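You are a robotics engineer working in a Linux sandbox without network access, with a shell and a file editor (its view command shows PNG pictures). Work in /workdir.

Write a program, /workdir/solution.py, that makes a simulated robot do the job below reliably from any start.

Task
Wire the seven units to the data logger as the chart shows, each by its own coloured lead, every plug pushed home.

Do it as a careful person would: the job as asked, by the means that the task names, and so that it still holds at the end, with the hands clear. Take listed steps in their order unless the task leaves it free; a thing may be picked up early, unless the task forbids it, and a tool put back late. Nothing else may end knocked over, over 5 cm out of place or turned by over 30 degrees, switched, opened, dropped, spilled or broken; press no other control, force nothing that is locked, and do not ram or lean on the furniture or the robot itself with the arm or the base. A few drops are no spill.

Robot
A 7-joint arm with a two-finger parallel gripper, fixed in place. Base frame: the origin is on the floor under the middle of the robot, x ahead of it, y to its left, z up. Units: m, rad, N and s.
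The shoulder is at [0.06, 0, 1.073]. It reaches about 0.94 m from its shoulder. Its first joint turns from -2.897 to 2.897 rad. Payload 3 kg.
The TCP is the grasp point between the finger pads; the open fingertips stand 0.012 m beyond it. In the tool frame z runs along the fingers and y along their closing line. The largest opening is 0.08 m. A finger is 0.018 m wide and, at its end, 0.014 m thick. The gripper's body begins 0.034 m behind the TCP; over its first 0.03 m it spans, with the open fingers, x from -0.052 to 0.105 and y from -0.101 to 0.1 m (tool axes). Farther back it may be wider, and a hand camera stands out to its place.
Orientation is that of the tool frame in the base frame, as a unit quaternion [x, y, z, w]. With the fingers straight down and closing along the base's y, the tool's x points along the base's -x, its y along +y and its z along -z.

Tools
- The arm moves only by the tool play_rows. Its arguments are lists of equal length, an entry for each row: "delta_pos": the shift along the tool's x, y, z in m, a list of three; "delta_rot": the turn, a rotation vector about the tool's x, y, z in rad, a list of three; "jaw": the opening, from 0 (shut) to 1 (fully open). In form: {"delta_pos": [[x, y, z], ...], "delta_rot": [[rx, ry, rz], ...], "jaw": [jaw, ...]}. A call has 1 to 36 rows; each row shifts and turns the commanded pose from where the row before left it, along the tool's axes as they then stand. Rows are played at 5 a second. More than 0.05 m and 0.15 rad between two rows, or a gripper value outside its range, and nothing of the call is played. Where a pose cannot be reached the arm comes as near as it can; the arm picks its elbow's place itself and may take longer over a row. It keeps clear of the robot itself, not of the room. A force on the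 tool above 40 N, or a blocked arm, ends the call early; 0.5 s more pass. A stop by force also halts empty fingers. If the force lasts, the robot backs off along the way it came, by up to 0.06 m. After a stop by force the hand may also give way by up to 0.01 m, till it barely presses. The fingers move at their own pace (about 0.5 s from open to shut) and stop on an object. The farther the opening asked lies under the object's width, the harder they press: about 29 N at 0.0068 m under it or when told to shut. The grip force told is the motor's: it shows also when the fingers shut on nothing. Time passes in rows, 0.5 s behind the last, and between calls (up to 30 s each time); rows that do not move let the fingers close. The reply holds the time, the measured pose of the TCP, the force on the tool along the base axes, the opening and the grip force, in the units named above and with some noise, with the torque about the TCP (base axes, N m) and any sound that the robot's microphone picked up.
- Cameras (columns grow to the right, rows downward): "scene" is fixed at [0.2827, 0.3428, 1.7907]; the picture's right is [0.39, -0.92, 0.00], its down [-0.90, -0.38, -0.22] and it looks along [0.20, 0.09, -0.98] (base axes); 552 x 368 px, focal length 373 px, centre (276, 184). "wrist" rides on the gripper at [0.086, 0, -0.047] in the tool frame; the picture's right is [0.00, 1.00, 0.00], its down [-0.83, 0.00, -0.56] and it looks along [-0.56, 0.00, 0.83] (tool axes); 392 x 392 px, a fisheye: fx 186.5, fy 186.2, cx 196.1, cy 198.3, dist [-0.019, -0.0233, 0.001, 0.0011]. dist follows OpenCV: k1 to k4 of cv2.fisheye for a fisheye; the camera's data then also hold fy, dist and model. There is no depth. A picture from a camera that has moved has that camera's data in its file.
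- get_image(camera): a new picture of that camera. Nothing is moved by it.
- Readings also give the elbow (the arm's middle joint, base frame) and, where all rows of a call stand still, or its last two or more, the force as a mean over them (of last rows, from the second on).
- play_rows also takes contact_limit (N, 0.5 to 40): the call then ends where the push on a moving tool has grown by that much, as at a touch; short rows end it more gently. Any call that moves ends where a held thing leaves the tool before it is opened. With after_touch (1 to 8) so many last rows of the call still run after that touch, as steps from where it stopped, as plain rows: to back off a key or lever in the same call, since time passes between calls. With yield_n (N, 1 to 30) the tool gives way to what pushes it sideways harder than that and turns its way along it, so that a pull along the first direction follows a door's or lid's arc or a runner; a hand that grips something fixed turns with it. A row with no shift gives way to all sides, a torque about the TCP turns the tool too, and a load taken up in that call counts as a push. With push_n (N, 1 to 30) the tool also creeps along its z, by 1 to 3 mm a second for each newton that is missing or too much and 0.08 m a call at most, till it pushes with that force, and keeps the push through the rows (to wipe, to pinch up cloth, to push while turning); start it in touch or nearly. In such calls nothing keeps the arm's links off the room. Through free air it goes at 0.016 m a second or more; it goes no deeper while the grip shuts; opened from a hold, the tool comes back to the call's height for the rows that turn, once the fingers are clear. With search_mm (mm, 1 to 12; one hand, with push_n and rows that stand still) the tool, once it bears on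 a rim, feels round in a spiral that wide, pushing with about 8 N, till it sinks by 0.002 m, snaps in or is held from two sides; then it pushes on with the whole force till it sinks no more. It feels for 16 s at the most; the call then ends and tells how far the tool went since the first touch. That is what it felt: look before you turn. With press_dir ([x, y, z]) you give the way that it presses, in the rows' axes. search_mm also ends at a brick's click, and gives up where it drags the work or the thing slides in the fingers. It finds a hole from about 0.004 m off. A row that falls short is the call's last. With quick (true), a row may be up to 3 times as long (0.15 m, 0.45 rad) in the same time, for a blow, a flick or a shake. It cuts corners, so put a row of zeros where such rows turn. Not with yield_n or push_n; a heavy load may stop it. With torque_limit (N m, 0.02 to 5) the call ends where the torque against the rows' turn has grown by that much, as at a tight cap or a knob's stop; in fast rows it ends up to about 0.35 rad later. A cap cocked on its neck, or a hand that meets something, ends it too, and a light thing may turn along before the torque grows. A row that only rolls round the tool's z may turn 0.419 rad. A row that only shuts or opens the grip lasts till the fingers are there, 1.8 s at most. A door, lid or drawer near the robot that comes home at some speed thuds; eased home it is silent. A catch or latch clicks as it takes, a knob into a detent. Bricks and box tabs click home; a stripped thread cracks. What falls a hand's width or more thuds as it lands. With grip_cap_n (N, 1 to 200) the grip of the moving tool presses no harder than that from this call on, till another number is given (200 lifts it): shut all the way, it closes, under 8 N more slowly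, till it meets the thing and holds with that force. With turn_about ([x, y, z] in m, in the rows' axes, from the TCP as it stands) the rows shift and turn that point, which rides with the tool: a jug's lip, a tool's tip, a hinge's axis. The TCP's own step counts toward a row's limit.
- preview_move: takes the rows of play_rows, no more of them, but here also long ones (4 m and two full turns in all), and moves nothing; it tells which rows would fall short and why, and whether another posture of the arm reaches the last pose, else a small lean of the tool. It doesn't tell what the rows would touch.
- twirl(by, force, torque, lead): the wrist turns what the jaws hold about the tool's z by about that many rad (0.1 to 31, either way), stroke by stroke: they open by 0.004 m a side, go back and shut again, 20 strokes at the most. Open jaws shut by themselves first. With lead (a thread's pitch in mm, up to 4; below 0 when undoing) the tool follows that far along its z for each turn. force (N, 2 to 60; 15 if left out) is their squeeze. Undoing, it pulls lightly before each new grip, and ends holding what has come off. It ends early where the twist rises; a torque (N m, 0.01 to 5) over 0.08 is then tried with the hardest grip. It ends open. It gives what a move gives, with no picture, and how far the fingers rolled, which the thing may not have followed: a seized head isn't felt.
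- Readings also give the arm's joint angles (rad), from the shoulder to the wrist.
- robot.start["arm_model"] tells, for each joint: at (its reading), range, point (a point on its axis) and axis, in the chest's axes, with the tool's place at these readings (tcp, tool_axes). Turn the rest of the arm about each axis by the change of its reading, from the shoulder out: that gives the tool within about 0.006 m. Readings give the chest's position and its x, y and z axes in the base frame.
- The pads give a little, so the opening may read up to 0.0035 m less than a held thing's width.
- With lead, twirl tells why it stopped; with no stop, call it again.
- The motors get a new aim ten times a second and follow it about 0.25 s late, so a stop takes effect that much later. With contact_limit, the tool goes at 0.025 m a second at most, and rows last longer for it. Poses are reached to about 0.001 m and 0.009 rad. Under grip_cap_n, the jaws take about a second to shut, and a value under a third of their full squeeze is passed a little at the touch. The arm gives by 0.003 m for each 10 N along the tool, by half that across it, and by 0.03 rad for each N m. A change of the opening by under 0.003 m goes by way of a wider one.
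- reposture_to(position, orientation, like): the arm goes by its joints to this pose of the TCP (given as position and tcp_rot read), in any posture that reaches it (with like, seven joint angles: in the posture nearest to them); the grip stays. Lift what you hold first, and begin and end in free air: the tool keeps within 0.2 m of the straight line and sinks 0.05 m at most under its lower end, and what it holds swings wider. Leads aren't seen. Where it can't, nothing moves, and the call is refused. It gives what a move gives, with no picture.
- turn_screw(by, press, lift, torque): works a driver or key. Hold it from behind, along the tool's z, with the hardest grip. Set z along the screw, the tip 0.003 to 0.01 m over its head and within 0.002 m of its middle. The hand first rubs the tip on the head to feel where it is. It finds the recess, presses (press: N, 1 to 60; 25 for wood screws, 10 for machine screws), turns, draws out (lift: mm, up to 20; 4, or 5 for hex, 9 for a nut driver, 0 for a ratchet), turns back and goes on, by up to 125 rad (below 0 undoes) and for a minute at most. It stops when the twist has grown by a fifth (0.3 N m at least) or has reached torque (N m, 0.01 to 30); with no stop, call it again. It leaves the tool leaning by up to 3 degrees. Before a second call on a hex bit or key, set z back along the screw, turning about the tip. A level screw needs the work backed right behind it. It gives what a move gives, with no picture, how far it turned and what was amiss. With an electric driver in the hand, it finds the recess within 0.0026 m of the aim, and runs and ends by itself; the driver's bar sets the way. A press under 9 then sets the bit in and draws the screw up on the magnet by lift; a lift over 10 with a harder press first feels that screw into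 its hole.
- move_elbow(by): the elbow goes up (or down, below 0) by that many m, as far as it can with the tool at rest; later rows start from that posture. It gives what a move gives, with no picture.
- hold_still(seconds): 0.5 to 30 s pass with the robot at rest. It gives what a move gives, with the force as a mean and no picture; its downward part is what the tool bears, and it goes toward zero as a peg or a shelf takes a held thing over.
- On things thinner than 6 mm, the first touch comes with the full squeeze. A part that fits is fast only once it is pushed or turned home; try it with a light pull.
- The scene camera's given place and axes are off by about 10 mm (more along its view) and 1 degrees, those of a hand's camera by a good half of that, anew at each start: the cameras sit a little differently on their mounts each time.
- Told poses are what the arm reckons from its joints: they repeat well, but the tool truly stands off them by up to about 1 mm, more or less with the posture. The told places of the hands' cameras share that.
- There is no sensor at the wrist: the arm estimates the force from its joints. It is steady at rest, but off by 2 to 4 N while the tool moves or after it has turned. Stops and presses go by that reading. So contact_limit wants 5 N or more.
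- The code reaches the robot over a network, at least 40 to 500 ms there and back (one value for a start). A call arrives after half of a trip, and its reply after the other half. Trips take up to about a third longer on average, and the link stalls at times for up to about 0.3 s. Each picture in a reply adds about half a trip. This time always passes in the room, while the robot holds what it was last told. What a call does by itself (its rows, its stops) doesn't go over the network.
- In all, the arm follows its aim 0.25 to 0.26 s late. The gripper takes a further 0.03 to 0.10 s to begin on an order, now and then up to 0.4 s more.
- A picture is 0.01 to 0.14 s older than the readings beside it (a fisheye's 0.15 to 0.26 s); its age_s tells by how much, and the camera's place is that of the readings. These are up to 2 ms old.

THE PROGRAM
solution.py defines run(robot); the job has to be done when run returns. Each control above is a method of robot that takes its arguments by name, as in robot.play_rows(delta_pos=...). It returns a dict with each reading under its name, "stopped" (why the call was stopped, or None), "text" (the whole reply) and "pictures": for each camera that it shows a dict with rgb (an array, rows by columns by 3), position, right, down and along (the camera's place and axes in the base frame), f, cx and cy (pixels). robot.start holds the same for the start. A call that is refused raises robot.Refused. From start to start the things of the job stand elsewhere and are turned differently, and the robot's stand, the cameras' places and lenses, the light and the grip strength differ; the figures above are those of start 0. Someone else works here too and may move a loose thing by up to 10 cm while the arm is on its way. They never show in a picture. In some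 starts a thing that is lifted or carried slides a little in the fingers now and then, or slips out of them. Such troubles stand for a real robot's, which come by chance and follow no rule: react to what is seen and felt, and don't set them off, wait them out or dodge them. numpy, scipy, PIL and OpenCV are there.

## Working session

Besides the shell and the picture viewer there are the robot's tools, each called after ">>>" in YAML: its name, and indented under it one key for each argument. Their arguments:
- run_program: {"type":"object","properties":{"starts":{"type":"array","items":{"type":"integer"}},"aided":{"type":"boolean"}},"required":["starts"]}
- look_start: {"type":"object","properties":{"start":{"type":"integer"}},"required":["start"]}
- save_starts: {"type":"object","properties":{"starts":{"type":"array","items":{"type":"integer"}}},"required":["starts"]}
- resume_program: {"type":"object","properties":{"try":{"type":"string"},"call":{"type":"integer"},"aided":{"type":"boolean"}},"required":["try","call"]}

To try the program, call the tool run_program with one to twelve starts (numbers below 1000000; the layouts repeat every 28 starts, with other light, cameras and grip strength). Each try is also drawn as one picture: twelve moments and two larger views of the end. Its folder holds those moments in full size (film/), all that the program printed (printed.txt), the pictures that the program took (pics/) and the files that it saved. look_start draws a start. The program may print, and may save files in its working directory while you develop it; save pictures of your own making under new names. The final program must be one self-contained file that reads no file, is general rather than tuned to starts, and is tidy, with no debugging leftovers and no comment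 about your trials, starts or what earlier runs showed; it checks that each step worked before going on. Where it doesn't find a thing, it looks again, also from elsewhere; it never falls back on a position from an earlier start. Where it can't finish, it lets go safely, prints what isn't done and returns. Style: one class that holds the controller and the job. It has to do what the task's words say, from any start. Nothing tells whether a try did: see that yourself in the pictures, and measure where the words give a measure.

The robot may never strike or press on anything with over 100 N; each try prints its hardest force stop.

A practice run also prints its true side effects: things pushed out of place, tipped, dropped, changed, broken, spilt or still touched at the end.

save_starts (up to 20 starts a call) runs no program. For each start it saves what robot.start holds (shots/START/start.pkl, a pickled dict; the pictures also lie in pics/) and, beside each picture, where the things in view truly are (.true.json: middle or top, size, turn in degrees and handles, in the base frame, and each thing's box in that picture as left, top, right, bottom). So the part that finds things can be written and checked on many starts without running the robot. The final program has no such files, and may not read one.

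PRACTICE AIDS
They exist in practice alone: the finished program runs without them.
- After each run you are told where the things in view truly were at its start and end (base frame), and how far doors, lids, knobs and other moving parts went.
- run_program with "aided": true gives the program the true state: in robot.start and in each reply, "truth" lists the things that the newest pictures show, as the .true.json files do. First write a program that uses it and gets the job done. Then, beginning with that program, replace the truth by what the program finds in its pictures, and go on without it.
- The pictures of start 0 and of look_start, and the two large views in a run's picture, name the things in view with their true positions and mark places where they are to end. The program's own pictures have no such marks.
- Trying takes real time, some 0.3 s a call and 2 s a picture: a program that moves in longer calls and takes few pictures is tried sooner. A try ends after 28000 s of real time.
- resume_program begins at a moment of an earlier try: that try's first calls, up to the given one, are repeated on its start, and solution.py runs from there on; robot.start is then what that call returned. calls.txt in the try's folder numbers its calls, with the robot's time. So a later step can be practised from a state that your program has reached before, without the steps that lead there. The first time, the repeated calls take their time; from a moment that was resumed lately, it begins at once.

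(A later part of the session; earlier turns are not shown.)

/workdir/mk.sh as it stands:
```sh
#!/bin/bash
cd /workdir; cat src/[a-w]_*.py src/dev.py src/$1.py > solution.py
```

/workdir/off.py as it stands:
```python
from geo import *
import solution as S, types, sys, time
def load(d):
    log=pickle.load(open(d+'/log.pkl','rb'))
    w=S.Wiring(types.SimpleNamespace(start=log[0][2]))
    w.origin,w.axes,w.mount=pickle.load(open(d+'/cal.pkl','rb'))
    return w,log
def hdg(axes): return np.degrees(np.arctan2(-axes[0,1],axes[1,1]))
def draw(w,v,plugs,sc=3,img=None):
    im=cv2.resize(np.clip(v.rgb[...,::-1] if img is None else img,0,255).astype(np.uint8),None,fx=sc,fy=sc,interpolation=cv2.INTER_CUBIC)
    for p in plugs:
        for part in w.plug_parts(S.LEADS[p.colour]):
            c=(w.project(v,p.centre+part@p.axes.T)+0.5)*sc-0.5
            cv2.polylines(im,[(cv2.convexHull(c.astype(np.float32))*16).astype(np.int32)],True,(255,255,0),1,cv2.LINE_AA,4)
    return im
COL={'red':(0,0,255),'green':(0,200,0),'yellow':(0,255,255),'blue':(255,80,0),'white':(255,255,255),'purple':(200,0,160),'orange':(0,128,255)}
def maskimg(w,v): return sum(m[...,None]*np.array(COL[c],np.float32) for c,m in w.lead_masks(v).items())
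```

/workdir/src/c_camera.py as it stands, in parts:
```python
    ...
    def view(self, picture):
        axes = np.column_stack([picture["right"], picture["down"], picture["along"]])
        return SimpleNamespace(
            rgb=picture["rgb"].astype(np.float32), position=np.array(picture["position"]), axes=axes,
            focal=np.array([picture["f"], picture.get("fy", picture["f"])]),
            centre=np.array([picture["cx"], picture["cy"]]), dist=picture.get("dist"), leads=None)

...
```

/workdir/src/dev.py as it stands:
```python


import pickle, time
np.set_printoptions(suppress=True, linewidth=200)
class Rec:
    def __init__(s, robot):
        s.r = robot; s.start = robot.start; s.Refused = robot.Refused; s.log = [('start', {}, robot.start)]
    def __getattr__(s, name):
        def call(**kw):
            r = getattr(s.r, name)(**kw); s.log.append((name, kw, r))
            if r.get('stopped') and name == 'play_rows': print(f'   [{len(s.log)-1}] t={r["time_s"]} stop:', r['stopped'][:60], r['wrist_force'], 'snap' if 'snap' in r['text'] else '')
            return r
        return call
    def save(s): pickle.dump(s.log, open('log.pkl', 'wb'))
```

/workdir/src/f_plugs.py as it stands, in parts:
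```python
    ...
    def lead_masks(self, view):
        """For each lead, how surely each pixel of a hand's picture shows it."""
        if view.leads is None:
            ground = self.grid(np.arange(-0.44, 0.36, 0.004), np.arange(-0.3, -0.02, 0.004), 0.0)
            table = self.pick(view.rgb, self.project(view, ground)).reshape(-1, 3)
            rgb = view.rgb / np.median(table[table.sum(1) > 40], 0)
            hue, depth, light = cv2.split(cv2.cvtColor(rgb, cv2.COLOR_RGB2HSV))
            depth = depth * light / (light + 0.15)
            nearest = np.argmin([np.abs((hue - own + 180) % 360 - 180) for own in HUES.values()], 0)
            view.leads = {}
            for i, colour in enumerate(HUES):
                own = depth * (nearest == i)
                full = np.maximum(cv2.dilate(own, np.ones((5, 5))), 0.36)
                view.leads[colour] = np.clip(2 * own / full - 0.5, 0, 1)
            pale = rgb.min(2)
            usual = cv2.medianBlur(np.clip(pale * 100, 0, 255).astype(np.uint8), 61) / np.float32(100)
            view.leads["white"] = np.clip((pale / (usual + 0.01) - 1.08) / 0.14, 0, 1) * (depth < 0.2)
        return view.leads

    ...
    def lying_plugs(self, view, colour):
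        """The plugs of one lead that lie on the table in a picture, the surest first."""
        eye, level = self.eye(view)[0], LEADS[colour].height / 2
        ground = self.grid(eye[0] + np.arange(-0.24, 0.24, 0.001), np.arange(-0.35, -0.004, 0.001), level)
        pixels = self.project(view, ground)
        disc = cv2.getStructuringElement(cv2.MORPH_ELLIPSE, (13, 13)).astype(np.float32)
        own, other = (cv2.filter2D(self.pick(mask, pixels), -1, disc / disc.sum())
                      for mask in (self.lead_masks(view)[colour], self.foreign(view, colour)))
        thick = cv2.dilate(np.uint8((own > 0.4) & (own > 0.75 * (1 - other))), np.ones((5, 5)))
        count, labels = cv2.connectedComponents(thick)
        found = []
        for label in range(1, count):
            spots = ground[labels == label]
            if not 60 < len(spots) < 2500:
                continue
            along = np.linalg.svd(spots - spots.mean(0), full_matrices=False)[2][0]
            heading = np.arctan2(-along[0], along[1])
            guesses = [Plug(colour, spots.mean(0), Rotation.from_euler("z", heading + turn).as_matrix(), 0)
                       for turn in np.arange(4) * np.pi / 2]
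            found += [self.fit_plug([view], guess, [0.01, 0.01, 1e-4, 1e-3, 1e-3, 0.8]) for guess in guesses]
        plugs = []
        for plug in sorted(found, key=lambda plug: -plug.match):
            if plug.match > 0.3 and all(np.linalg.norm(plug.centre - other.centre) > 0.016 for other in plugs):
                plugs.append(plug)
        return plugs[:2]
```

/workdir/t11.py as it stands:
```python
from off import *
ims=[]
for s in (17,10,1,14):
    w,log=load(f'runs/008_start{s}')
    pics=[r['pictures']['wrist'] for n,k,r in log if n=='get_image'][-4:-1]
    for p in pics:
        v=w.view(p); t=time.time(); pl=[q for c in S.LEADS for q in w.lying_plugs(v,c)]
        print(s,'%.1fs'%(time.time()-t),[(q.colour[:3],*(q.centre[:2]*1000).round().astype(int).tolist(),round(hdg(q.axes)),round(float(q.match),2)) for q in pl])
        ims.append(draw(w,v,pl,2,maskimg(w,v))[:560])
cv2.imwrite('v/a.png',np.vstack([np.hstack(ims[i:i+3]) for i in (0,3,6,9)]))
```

View /workdir/v/a.png

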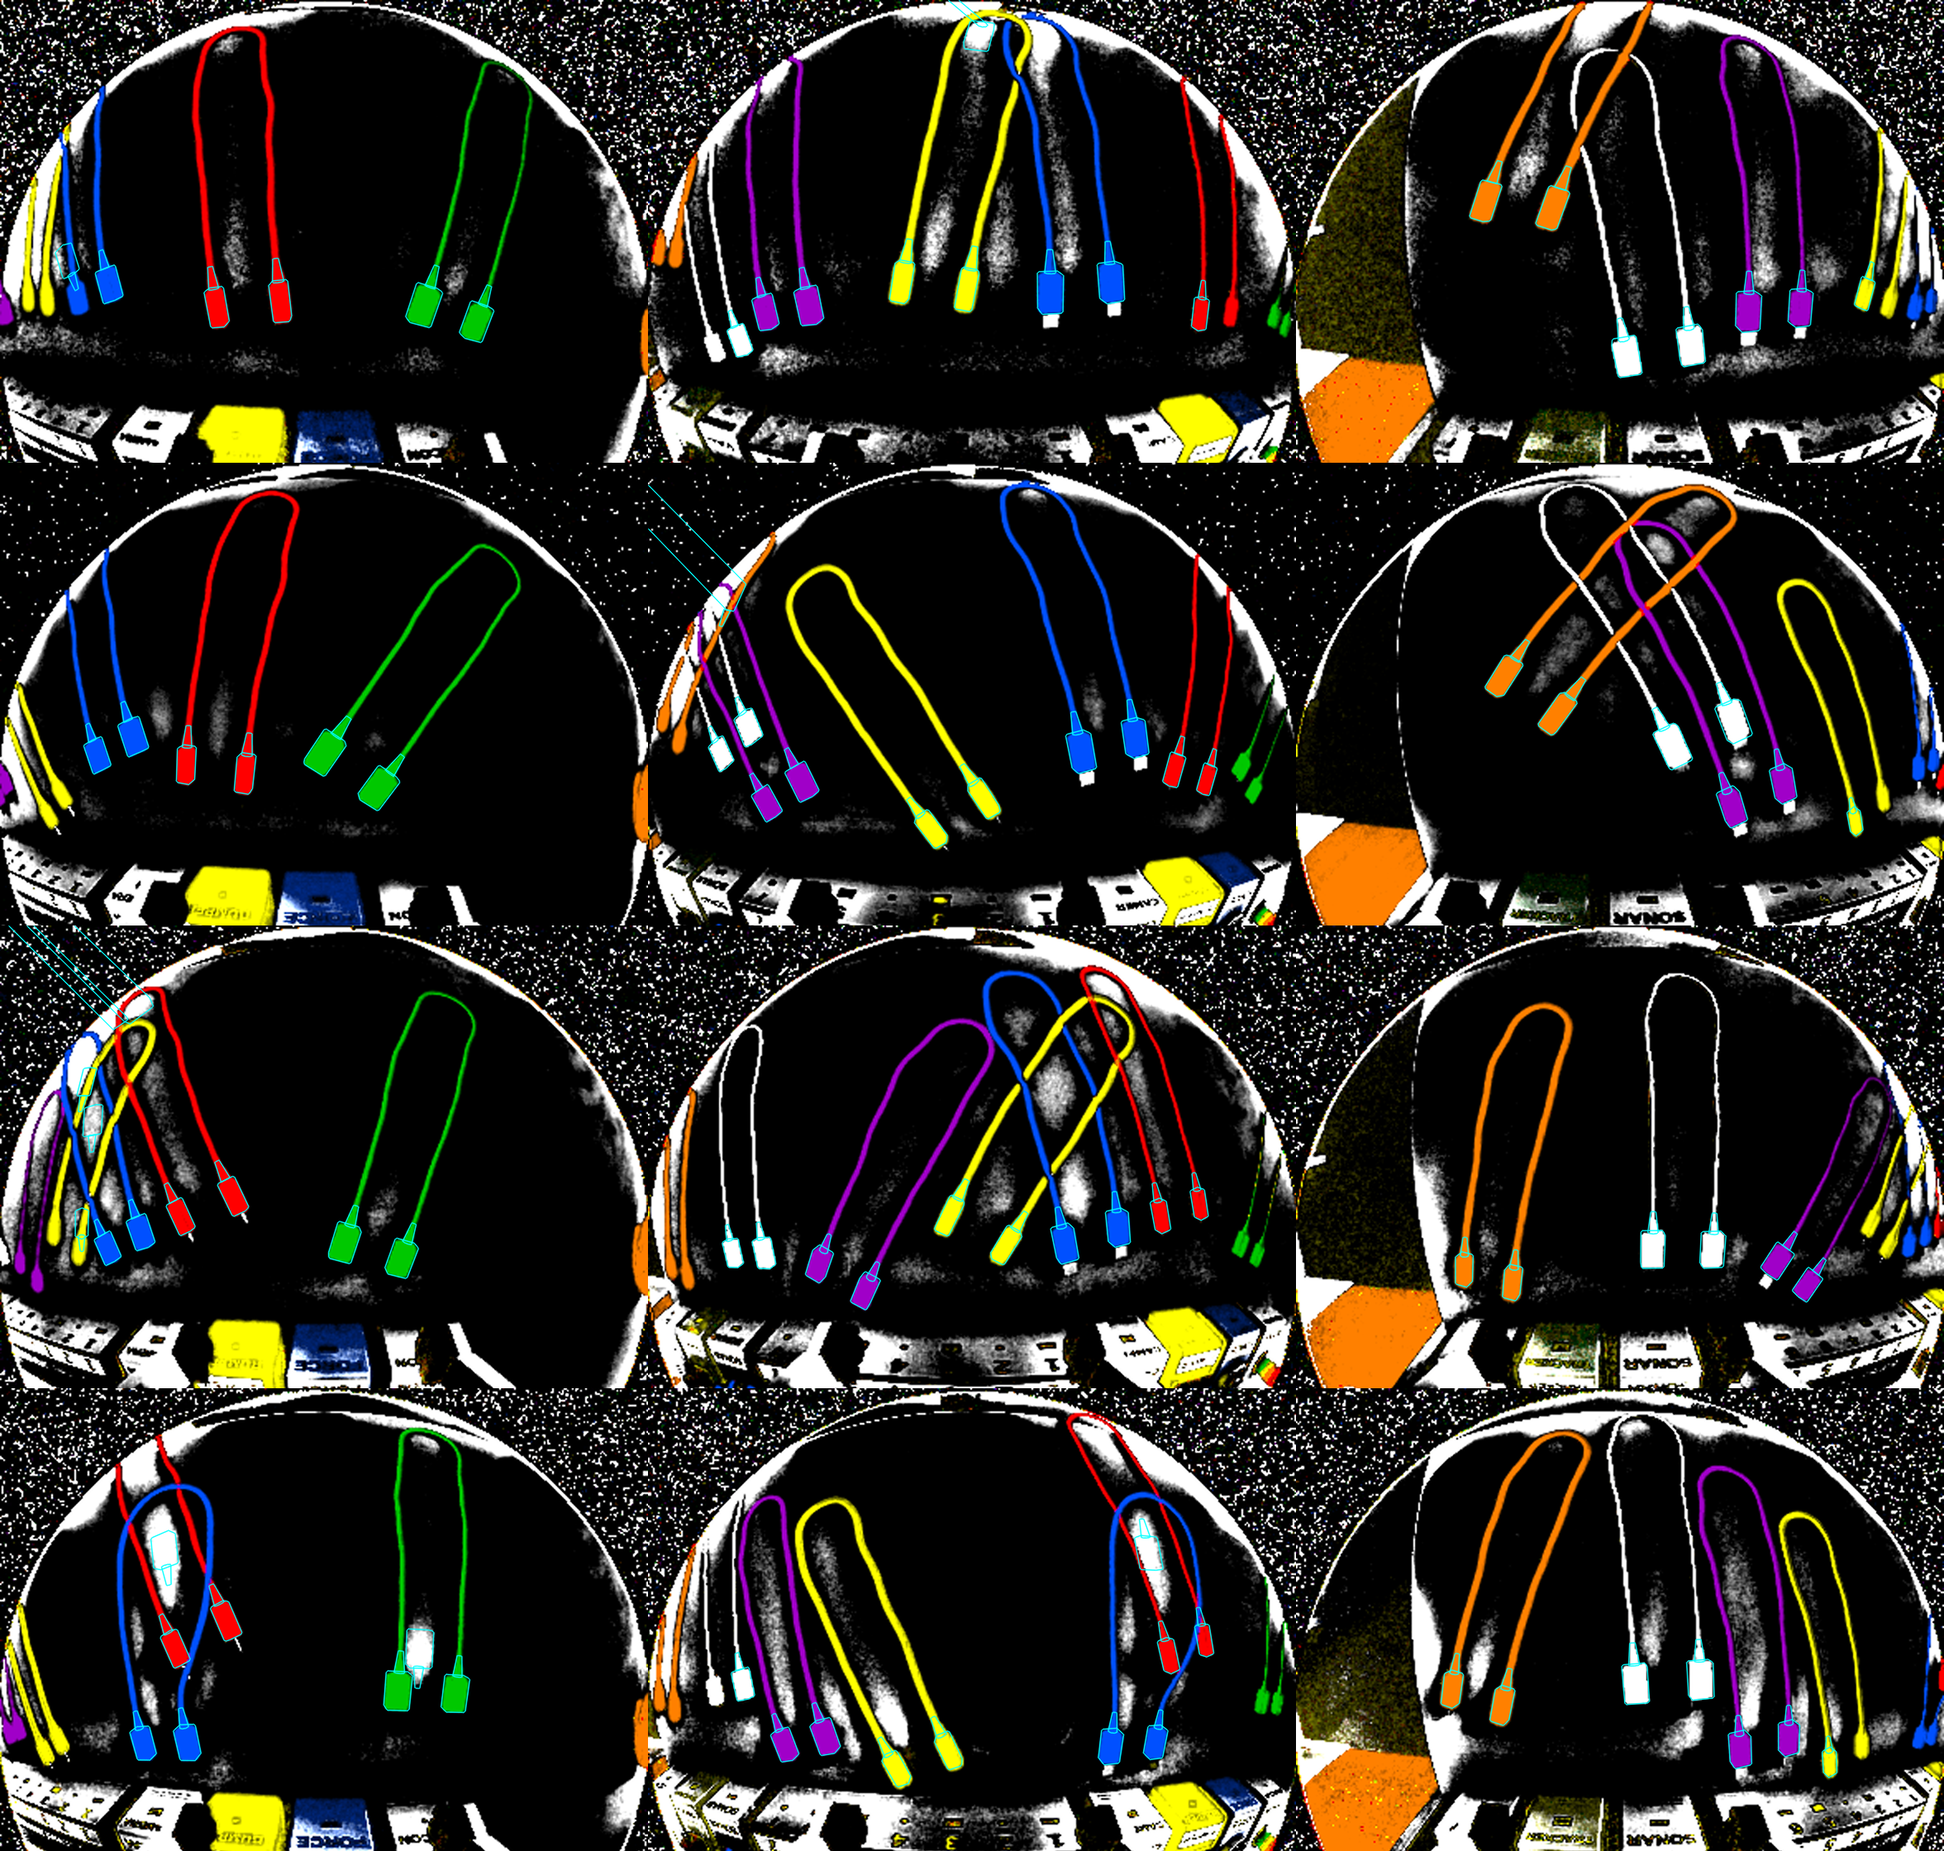

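```bash
cd /workdir && python3 - <<'E'
s=open('/workdir/src/f_plugs.py').read()
s=s.replace('''            usual = cv2.medianBlur(np.clip(pale * 100, 0, 255).astype(np.uint8), 61) / np.float32(100)
            view.leads["white"] = np.clip((pale / (usual + 0.01) - 1.08) / 0.14, 0, 1) * (depth < 0.2)
''','''            unshaded = cv2.morphologyEx(cv2.blur(np.where(light < 0.3, 1, pale), (3, 3)), cv2.MORPH_CLOSE, np.ones((21, 21)))
            usual = cv2.medianBlur(np.clip(unshaded * 100, 1, 255).astype(np.uint8), 81) / np.float32(100)
            view.leads["white"] = np.clip((pale / usual - 1.07) / 0.14, 0, 1) * (depth < 0.2)
''')
s=s.replace('''            if not 60 < len(spots) < 2500:
''','''            if not 60 < len(spots) < 2500 or np.linalg.norm(pixels[labels == label] - view.centre, axis=1).max() > 170:
''')
open('/workdir/src/f_plugs.py','w').write(s)
E
./mk.sh x1; python3 t11.py
```

```text
17 1.8s [('red', -250, -90, 5, 0.96), ('red', -297, -95, 5, 0.95), ('gre', -400, -93, -14, 0.85), ('gre', -446, -81, -13, 0.8), ('blu', -149, -113, 10, 0.95)]
17 2.8s [('red', -250, -90, 7, 0.86), ('yel', 1, -109, -12, 0.94), ('yel', -44, -104, -10, 0.93), ('blu', -103, -103, 4, 0.88), ('blu', -149, -112, 11, 0.86), ('whi', 170, -61, 10, 0.95), ('pur', 78, -93, 5, 0.95), ('pur', 126, -89, 5, 0.95)]
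17 2.5s [('yel', 2, -110, -9, 0.85), ('whi', 170, -61, 11, 0.88), ('whi', 217, -52, 11, 0.86), ('pur', 127, -89, 6, 0.85), ('pur', 80, -93, 7, 0.79), ('ora', 268, -160, -21, 0.96), ('ora', 317, -170, -21, 0.96)]
10 1.3s [('red', -235, -95, -10, 0.95), ('red', -282, -88, -9, 0.94), ('gre', -341, -103, -33, 0.93), ('gre', -381, -77, -32, 0.91), ('blu', -187, -120, 16, 0.96), ('blu', -141, -106, 16, 0.95)]
10 3.0s [('red', -282, -87, -7, 0.89), ('red', -235, -95, -8, 0.89), ('yel', -30, -42, 32, 0.96), ('yel', -70, -68, 32, 0.95), ('blu', -141, -106, 17, 0.93), ('blu', -187, -120, 17, 0.92), ('whi', 130, -131, 23, 0.78), ('whi', 175, -110, 25, 0.75), ('pur', 121, -62, 24, 0.95), ('pur', 76, -82, 22, 0.94)]
10 2.1s [('yel', -30, -42, 35, 0.9), ('whi', 172, -108, 27, 0.9), ('whi', 127, -129, 27, 0.81), ('pur', 76, -82, 23, 0.91), ('pur', 120, -62, 26, 0.89), ('ora', 253, -131, -37, 0.97), ('ora', 292, -160, -36, 0.97)]
1 2.0s [('red', -266, -115, 22, 0.96), ('red', -219, -101, 20, 0.95), ('gre', -351, -76, -16, 0.92), ('gre', -397, -62, -16, 0.9), ('yel', -148, -177, 146, 0.5), ('yel', -99, -100, 149, 0.5), ('blu', -128, -75, 17, 0.97), ('blu', -175, -89, 12, 0.95)]
1 2.0s [('red', -219, -100, 22, 0.84), ('red', -267, -114, 24, 0.82), ('yel', -38, -98, -27, 0.95), ('yel', -81, -74, -29, 0.94), ('blu', -175, -89, 13, 0.91), ('blu', -129, -75, 16, 0.91), ('whi', 143, -70, -1, 0.95), ('whi', 191, -70, -1, 0.89), ('pur', 38, -33, -30, 0.93), ('pur', 78, -59, -30, 0.92)]
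1 1.9s [('whi', 190, -69, 0, 0.83), ('whi', 141, -68, 2, 0.78), ('pur', 78, -58, -29, 0.86), ('pur', 37, -33, -29, 0.84), ('ora', 354, -52, -14, 0.94), ('ora', 308, -40, -14, 0.94)]
14 1.6s [('red', -260, -150, 22, 0.97), ('red', -216, -131, 23, 0.96), ('gre', -435, -96, 0, 0.9), ('gre', -387, -97, -1, 0.89), ('blu', -170, -50, 4, 0.96), ('blu', -217, -53, 3, 0.95)]
14 2.1s [('red', -217, -131, 24, 0.87), ('red', -260, -150, 22, 0.61), ('yel', -34, -46, 22, 0.93), ('yel', 11, -28, 23, 0.9), ('blu', -217, -52, 3, 0.92), ('blu', -170, -50, 4, 0.89), ('whi', 160, -105, 6, 0.95), ('pur', 119, -47, 11, 0.96), ('pur', 72, -57, 12, 0.96)]
14 2.0s [('yel', 10, -28, 24, 0.82), ('whi', 207, -101, 5, 0.85), ('whi', 382, -133, 174, 0.64), ('pur', 118, -47, 13, 0.9), ('pur', 71, -56, 13, 0.84), ('ora', 357, -98, -18, 0.95), ('ora', 311, -84, -18, 0.95)]
```

View /workdir/v/a.png

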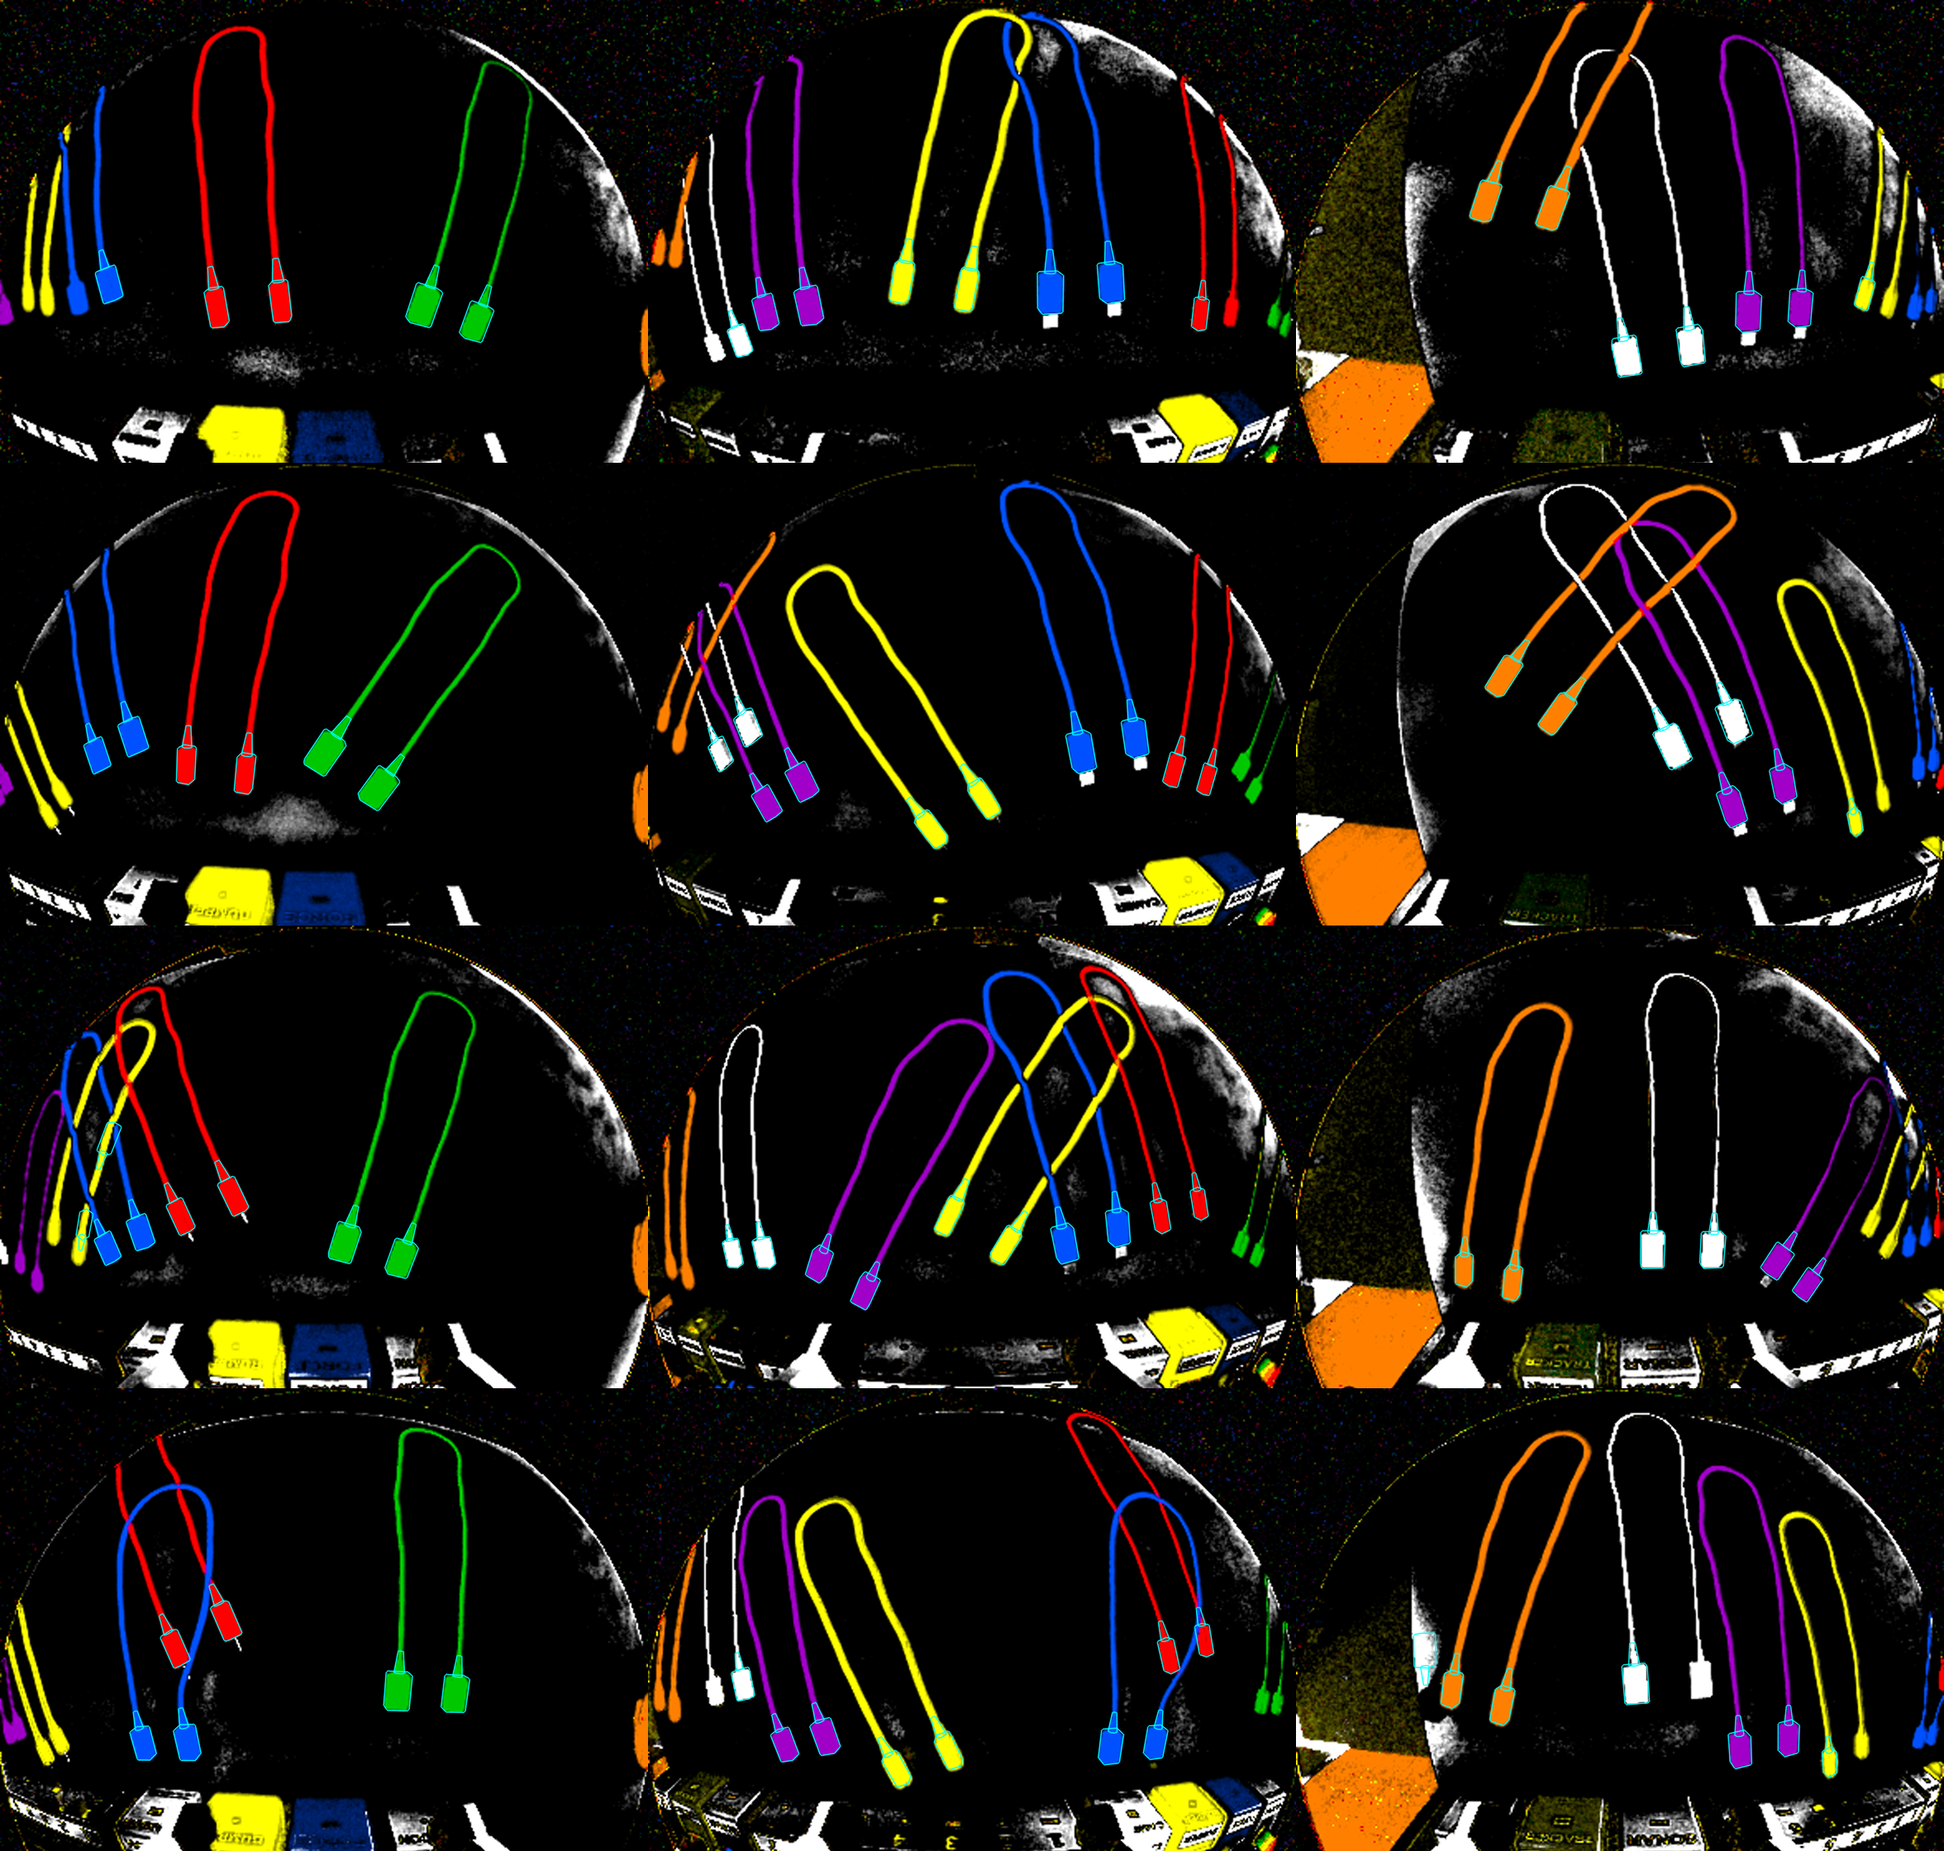

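```bash
cd /workdir && python3 - <<'E'
s=open('/workdir/src/f_plugs.py').read()
s=s.replace('''            view.leads["white"] = np.clip((pale / usual - 1.07) / 0.14, 0, 1) * (depth < 0.2)
''','''            usual = np.maximum(usual, cv2.morphologyEx(unshaded, cv2.MORPH_OPEN, np.ones((45, 45))))
            view.leads["white"] = np.clip((pale / usual - 1.07) / 0.14, 0, 1) * (depth < 0.2)
''')
open('/workdir/src/f_plugs.py','w').write(s)
E
./mk.sh x1; cat > t12.py <<'E'
from off import *
w,log=load(f'runs/008_start14')
v=w.view([r['pictures']['wrist'] for n,k,r in log if n=='get_image'][-2])
f=w.fit_plug
def g(views,plug,*a,**k):
    q=f(views,plug,*a,**k); print((plug.centre*1000).round(),round(hdg(plug.axes)),'->',(q.centre*1000).round(1),round(hdg(q.axes)),round(q.match,2)); return q
w.fit_plug=g
pl=w.lying_plugs(v,'white')
a=draw(w,v,pl,6)[120*6:220*6,170*6:300*6];b=draw(w,v,pl,6,maskimg(w,v))[120*6:220*6,170*6:300*6]
cv2.imwrite('v/a.png',np.hstack([a,b]))
E
python3 t12.py
```

```text
[ 158. -105.    6.] -173 -> [ 158.3 -105.5    6. ] -171 0.31
[ 158. -105.    6.] -83 -> [ 156.8 -104.1    6. ] -50 0.03
[ 158. -105.    6.] 7 -> [ 157.8 -104.8    6. ] 6 0.63
[ 158. -105.    6.] 97 -> [ 157. -106.    6.] 115 -0.08
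[ 207. -101.    6.] -176 -> [ 207. -101.    6.] -175 0.41
[ 207. -101.    6.] -86 -> [ 206.6 -100.5    6. ] -86 -0.13
[ 207. -101.    6.] 4 -> [ 206.9 -100.5    6. ] 5 0.85
[ 207. -101.    6.] 94 -> [ 206.7 -100.5    6. ] 94 -0.13
[ 387. -108.    6.] 153 -> [ 388.9 -111.9    6. ] 147 -0.04
[ 387. -108.    6.] -117 -> [ 391.  -113.2    6. ] -116 -0.11
[ 387. -108.    6.] -27 -> [ 390.  -111.2    6. ] -35 -0.01
[ 387. -108.    6.] 63 -> [ 393.  -112.9    6. ] 69 -0.12
[383. -61.   6.] -77 -> [380.9 -60.1   6. ] -72 0.07
[383. -61.   6.] 13 -> [385.6 -52.8   6. ] -15 -0.12
[383. -61.   6.] 103 -> [378.5 -61.4   6. ] 112 -0.01
[383. -61.   6.] -167 -> [384.5 -53.8   6. ] 161 0.24
```

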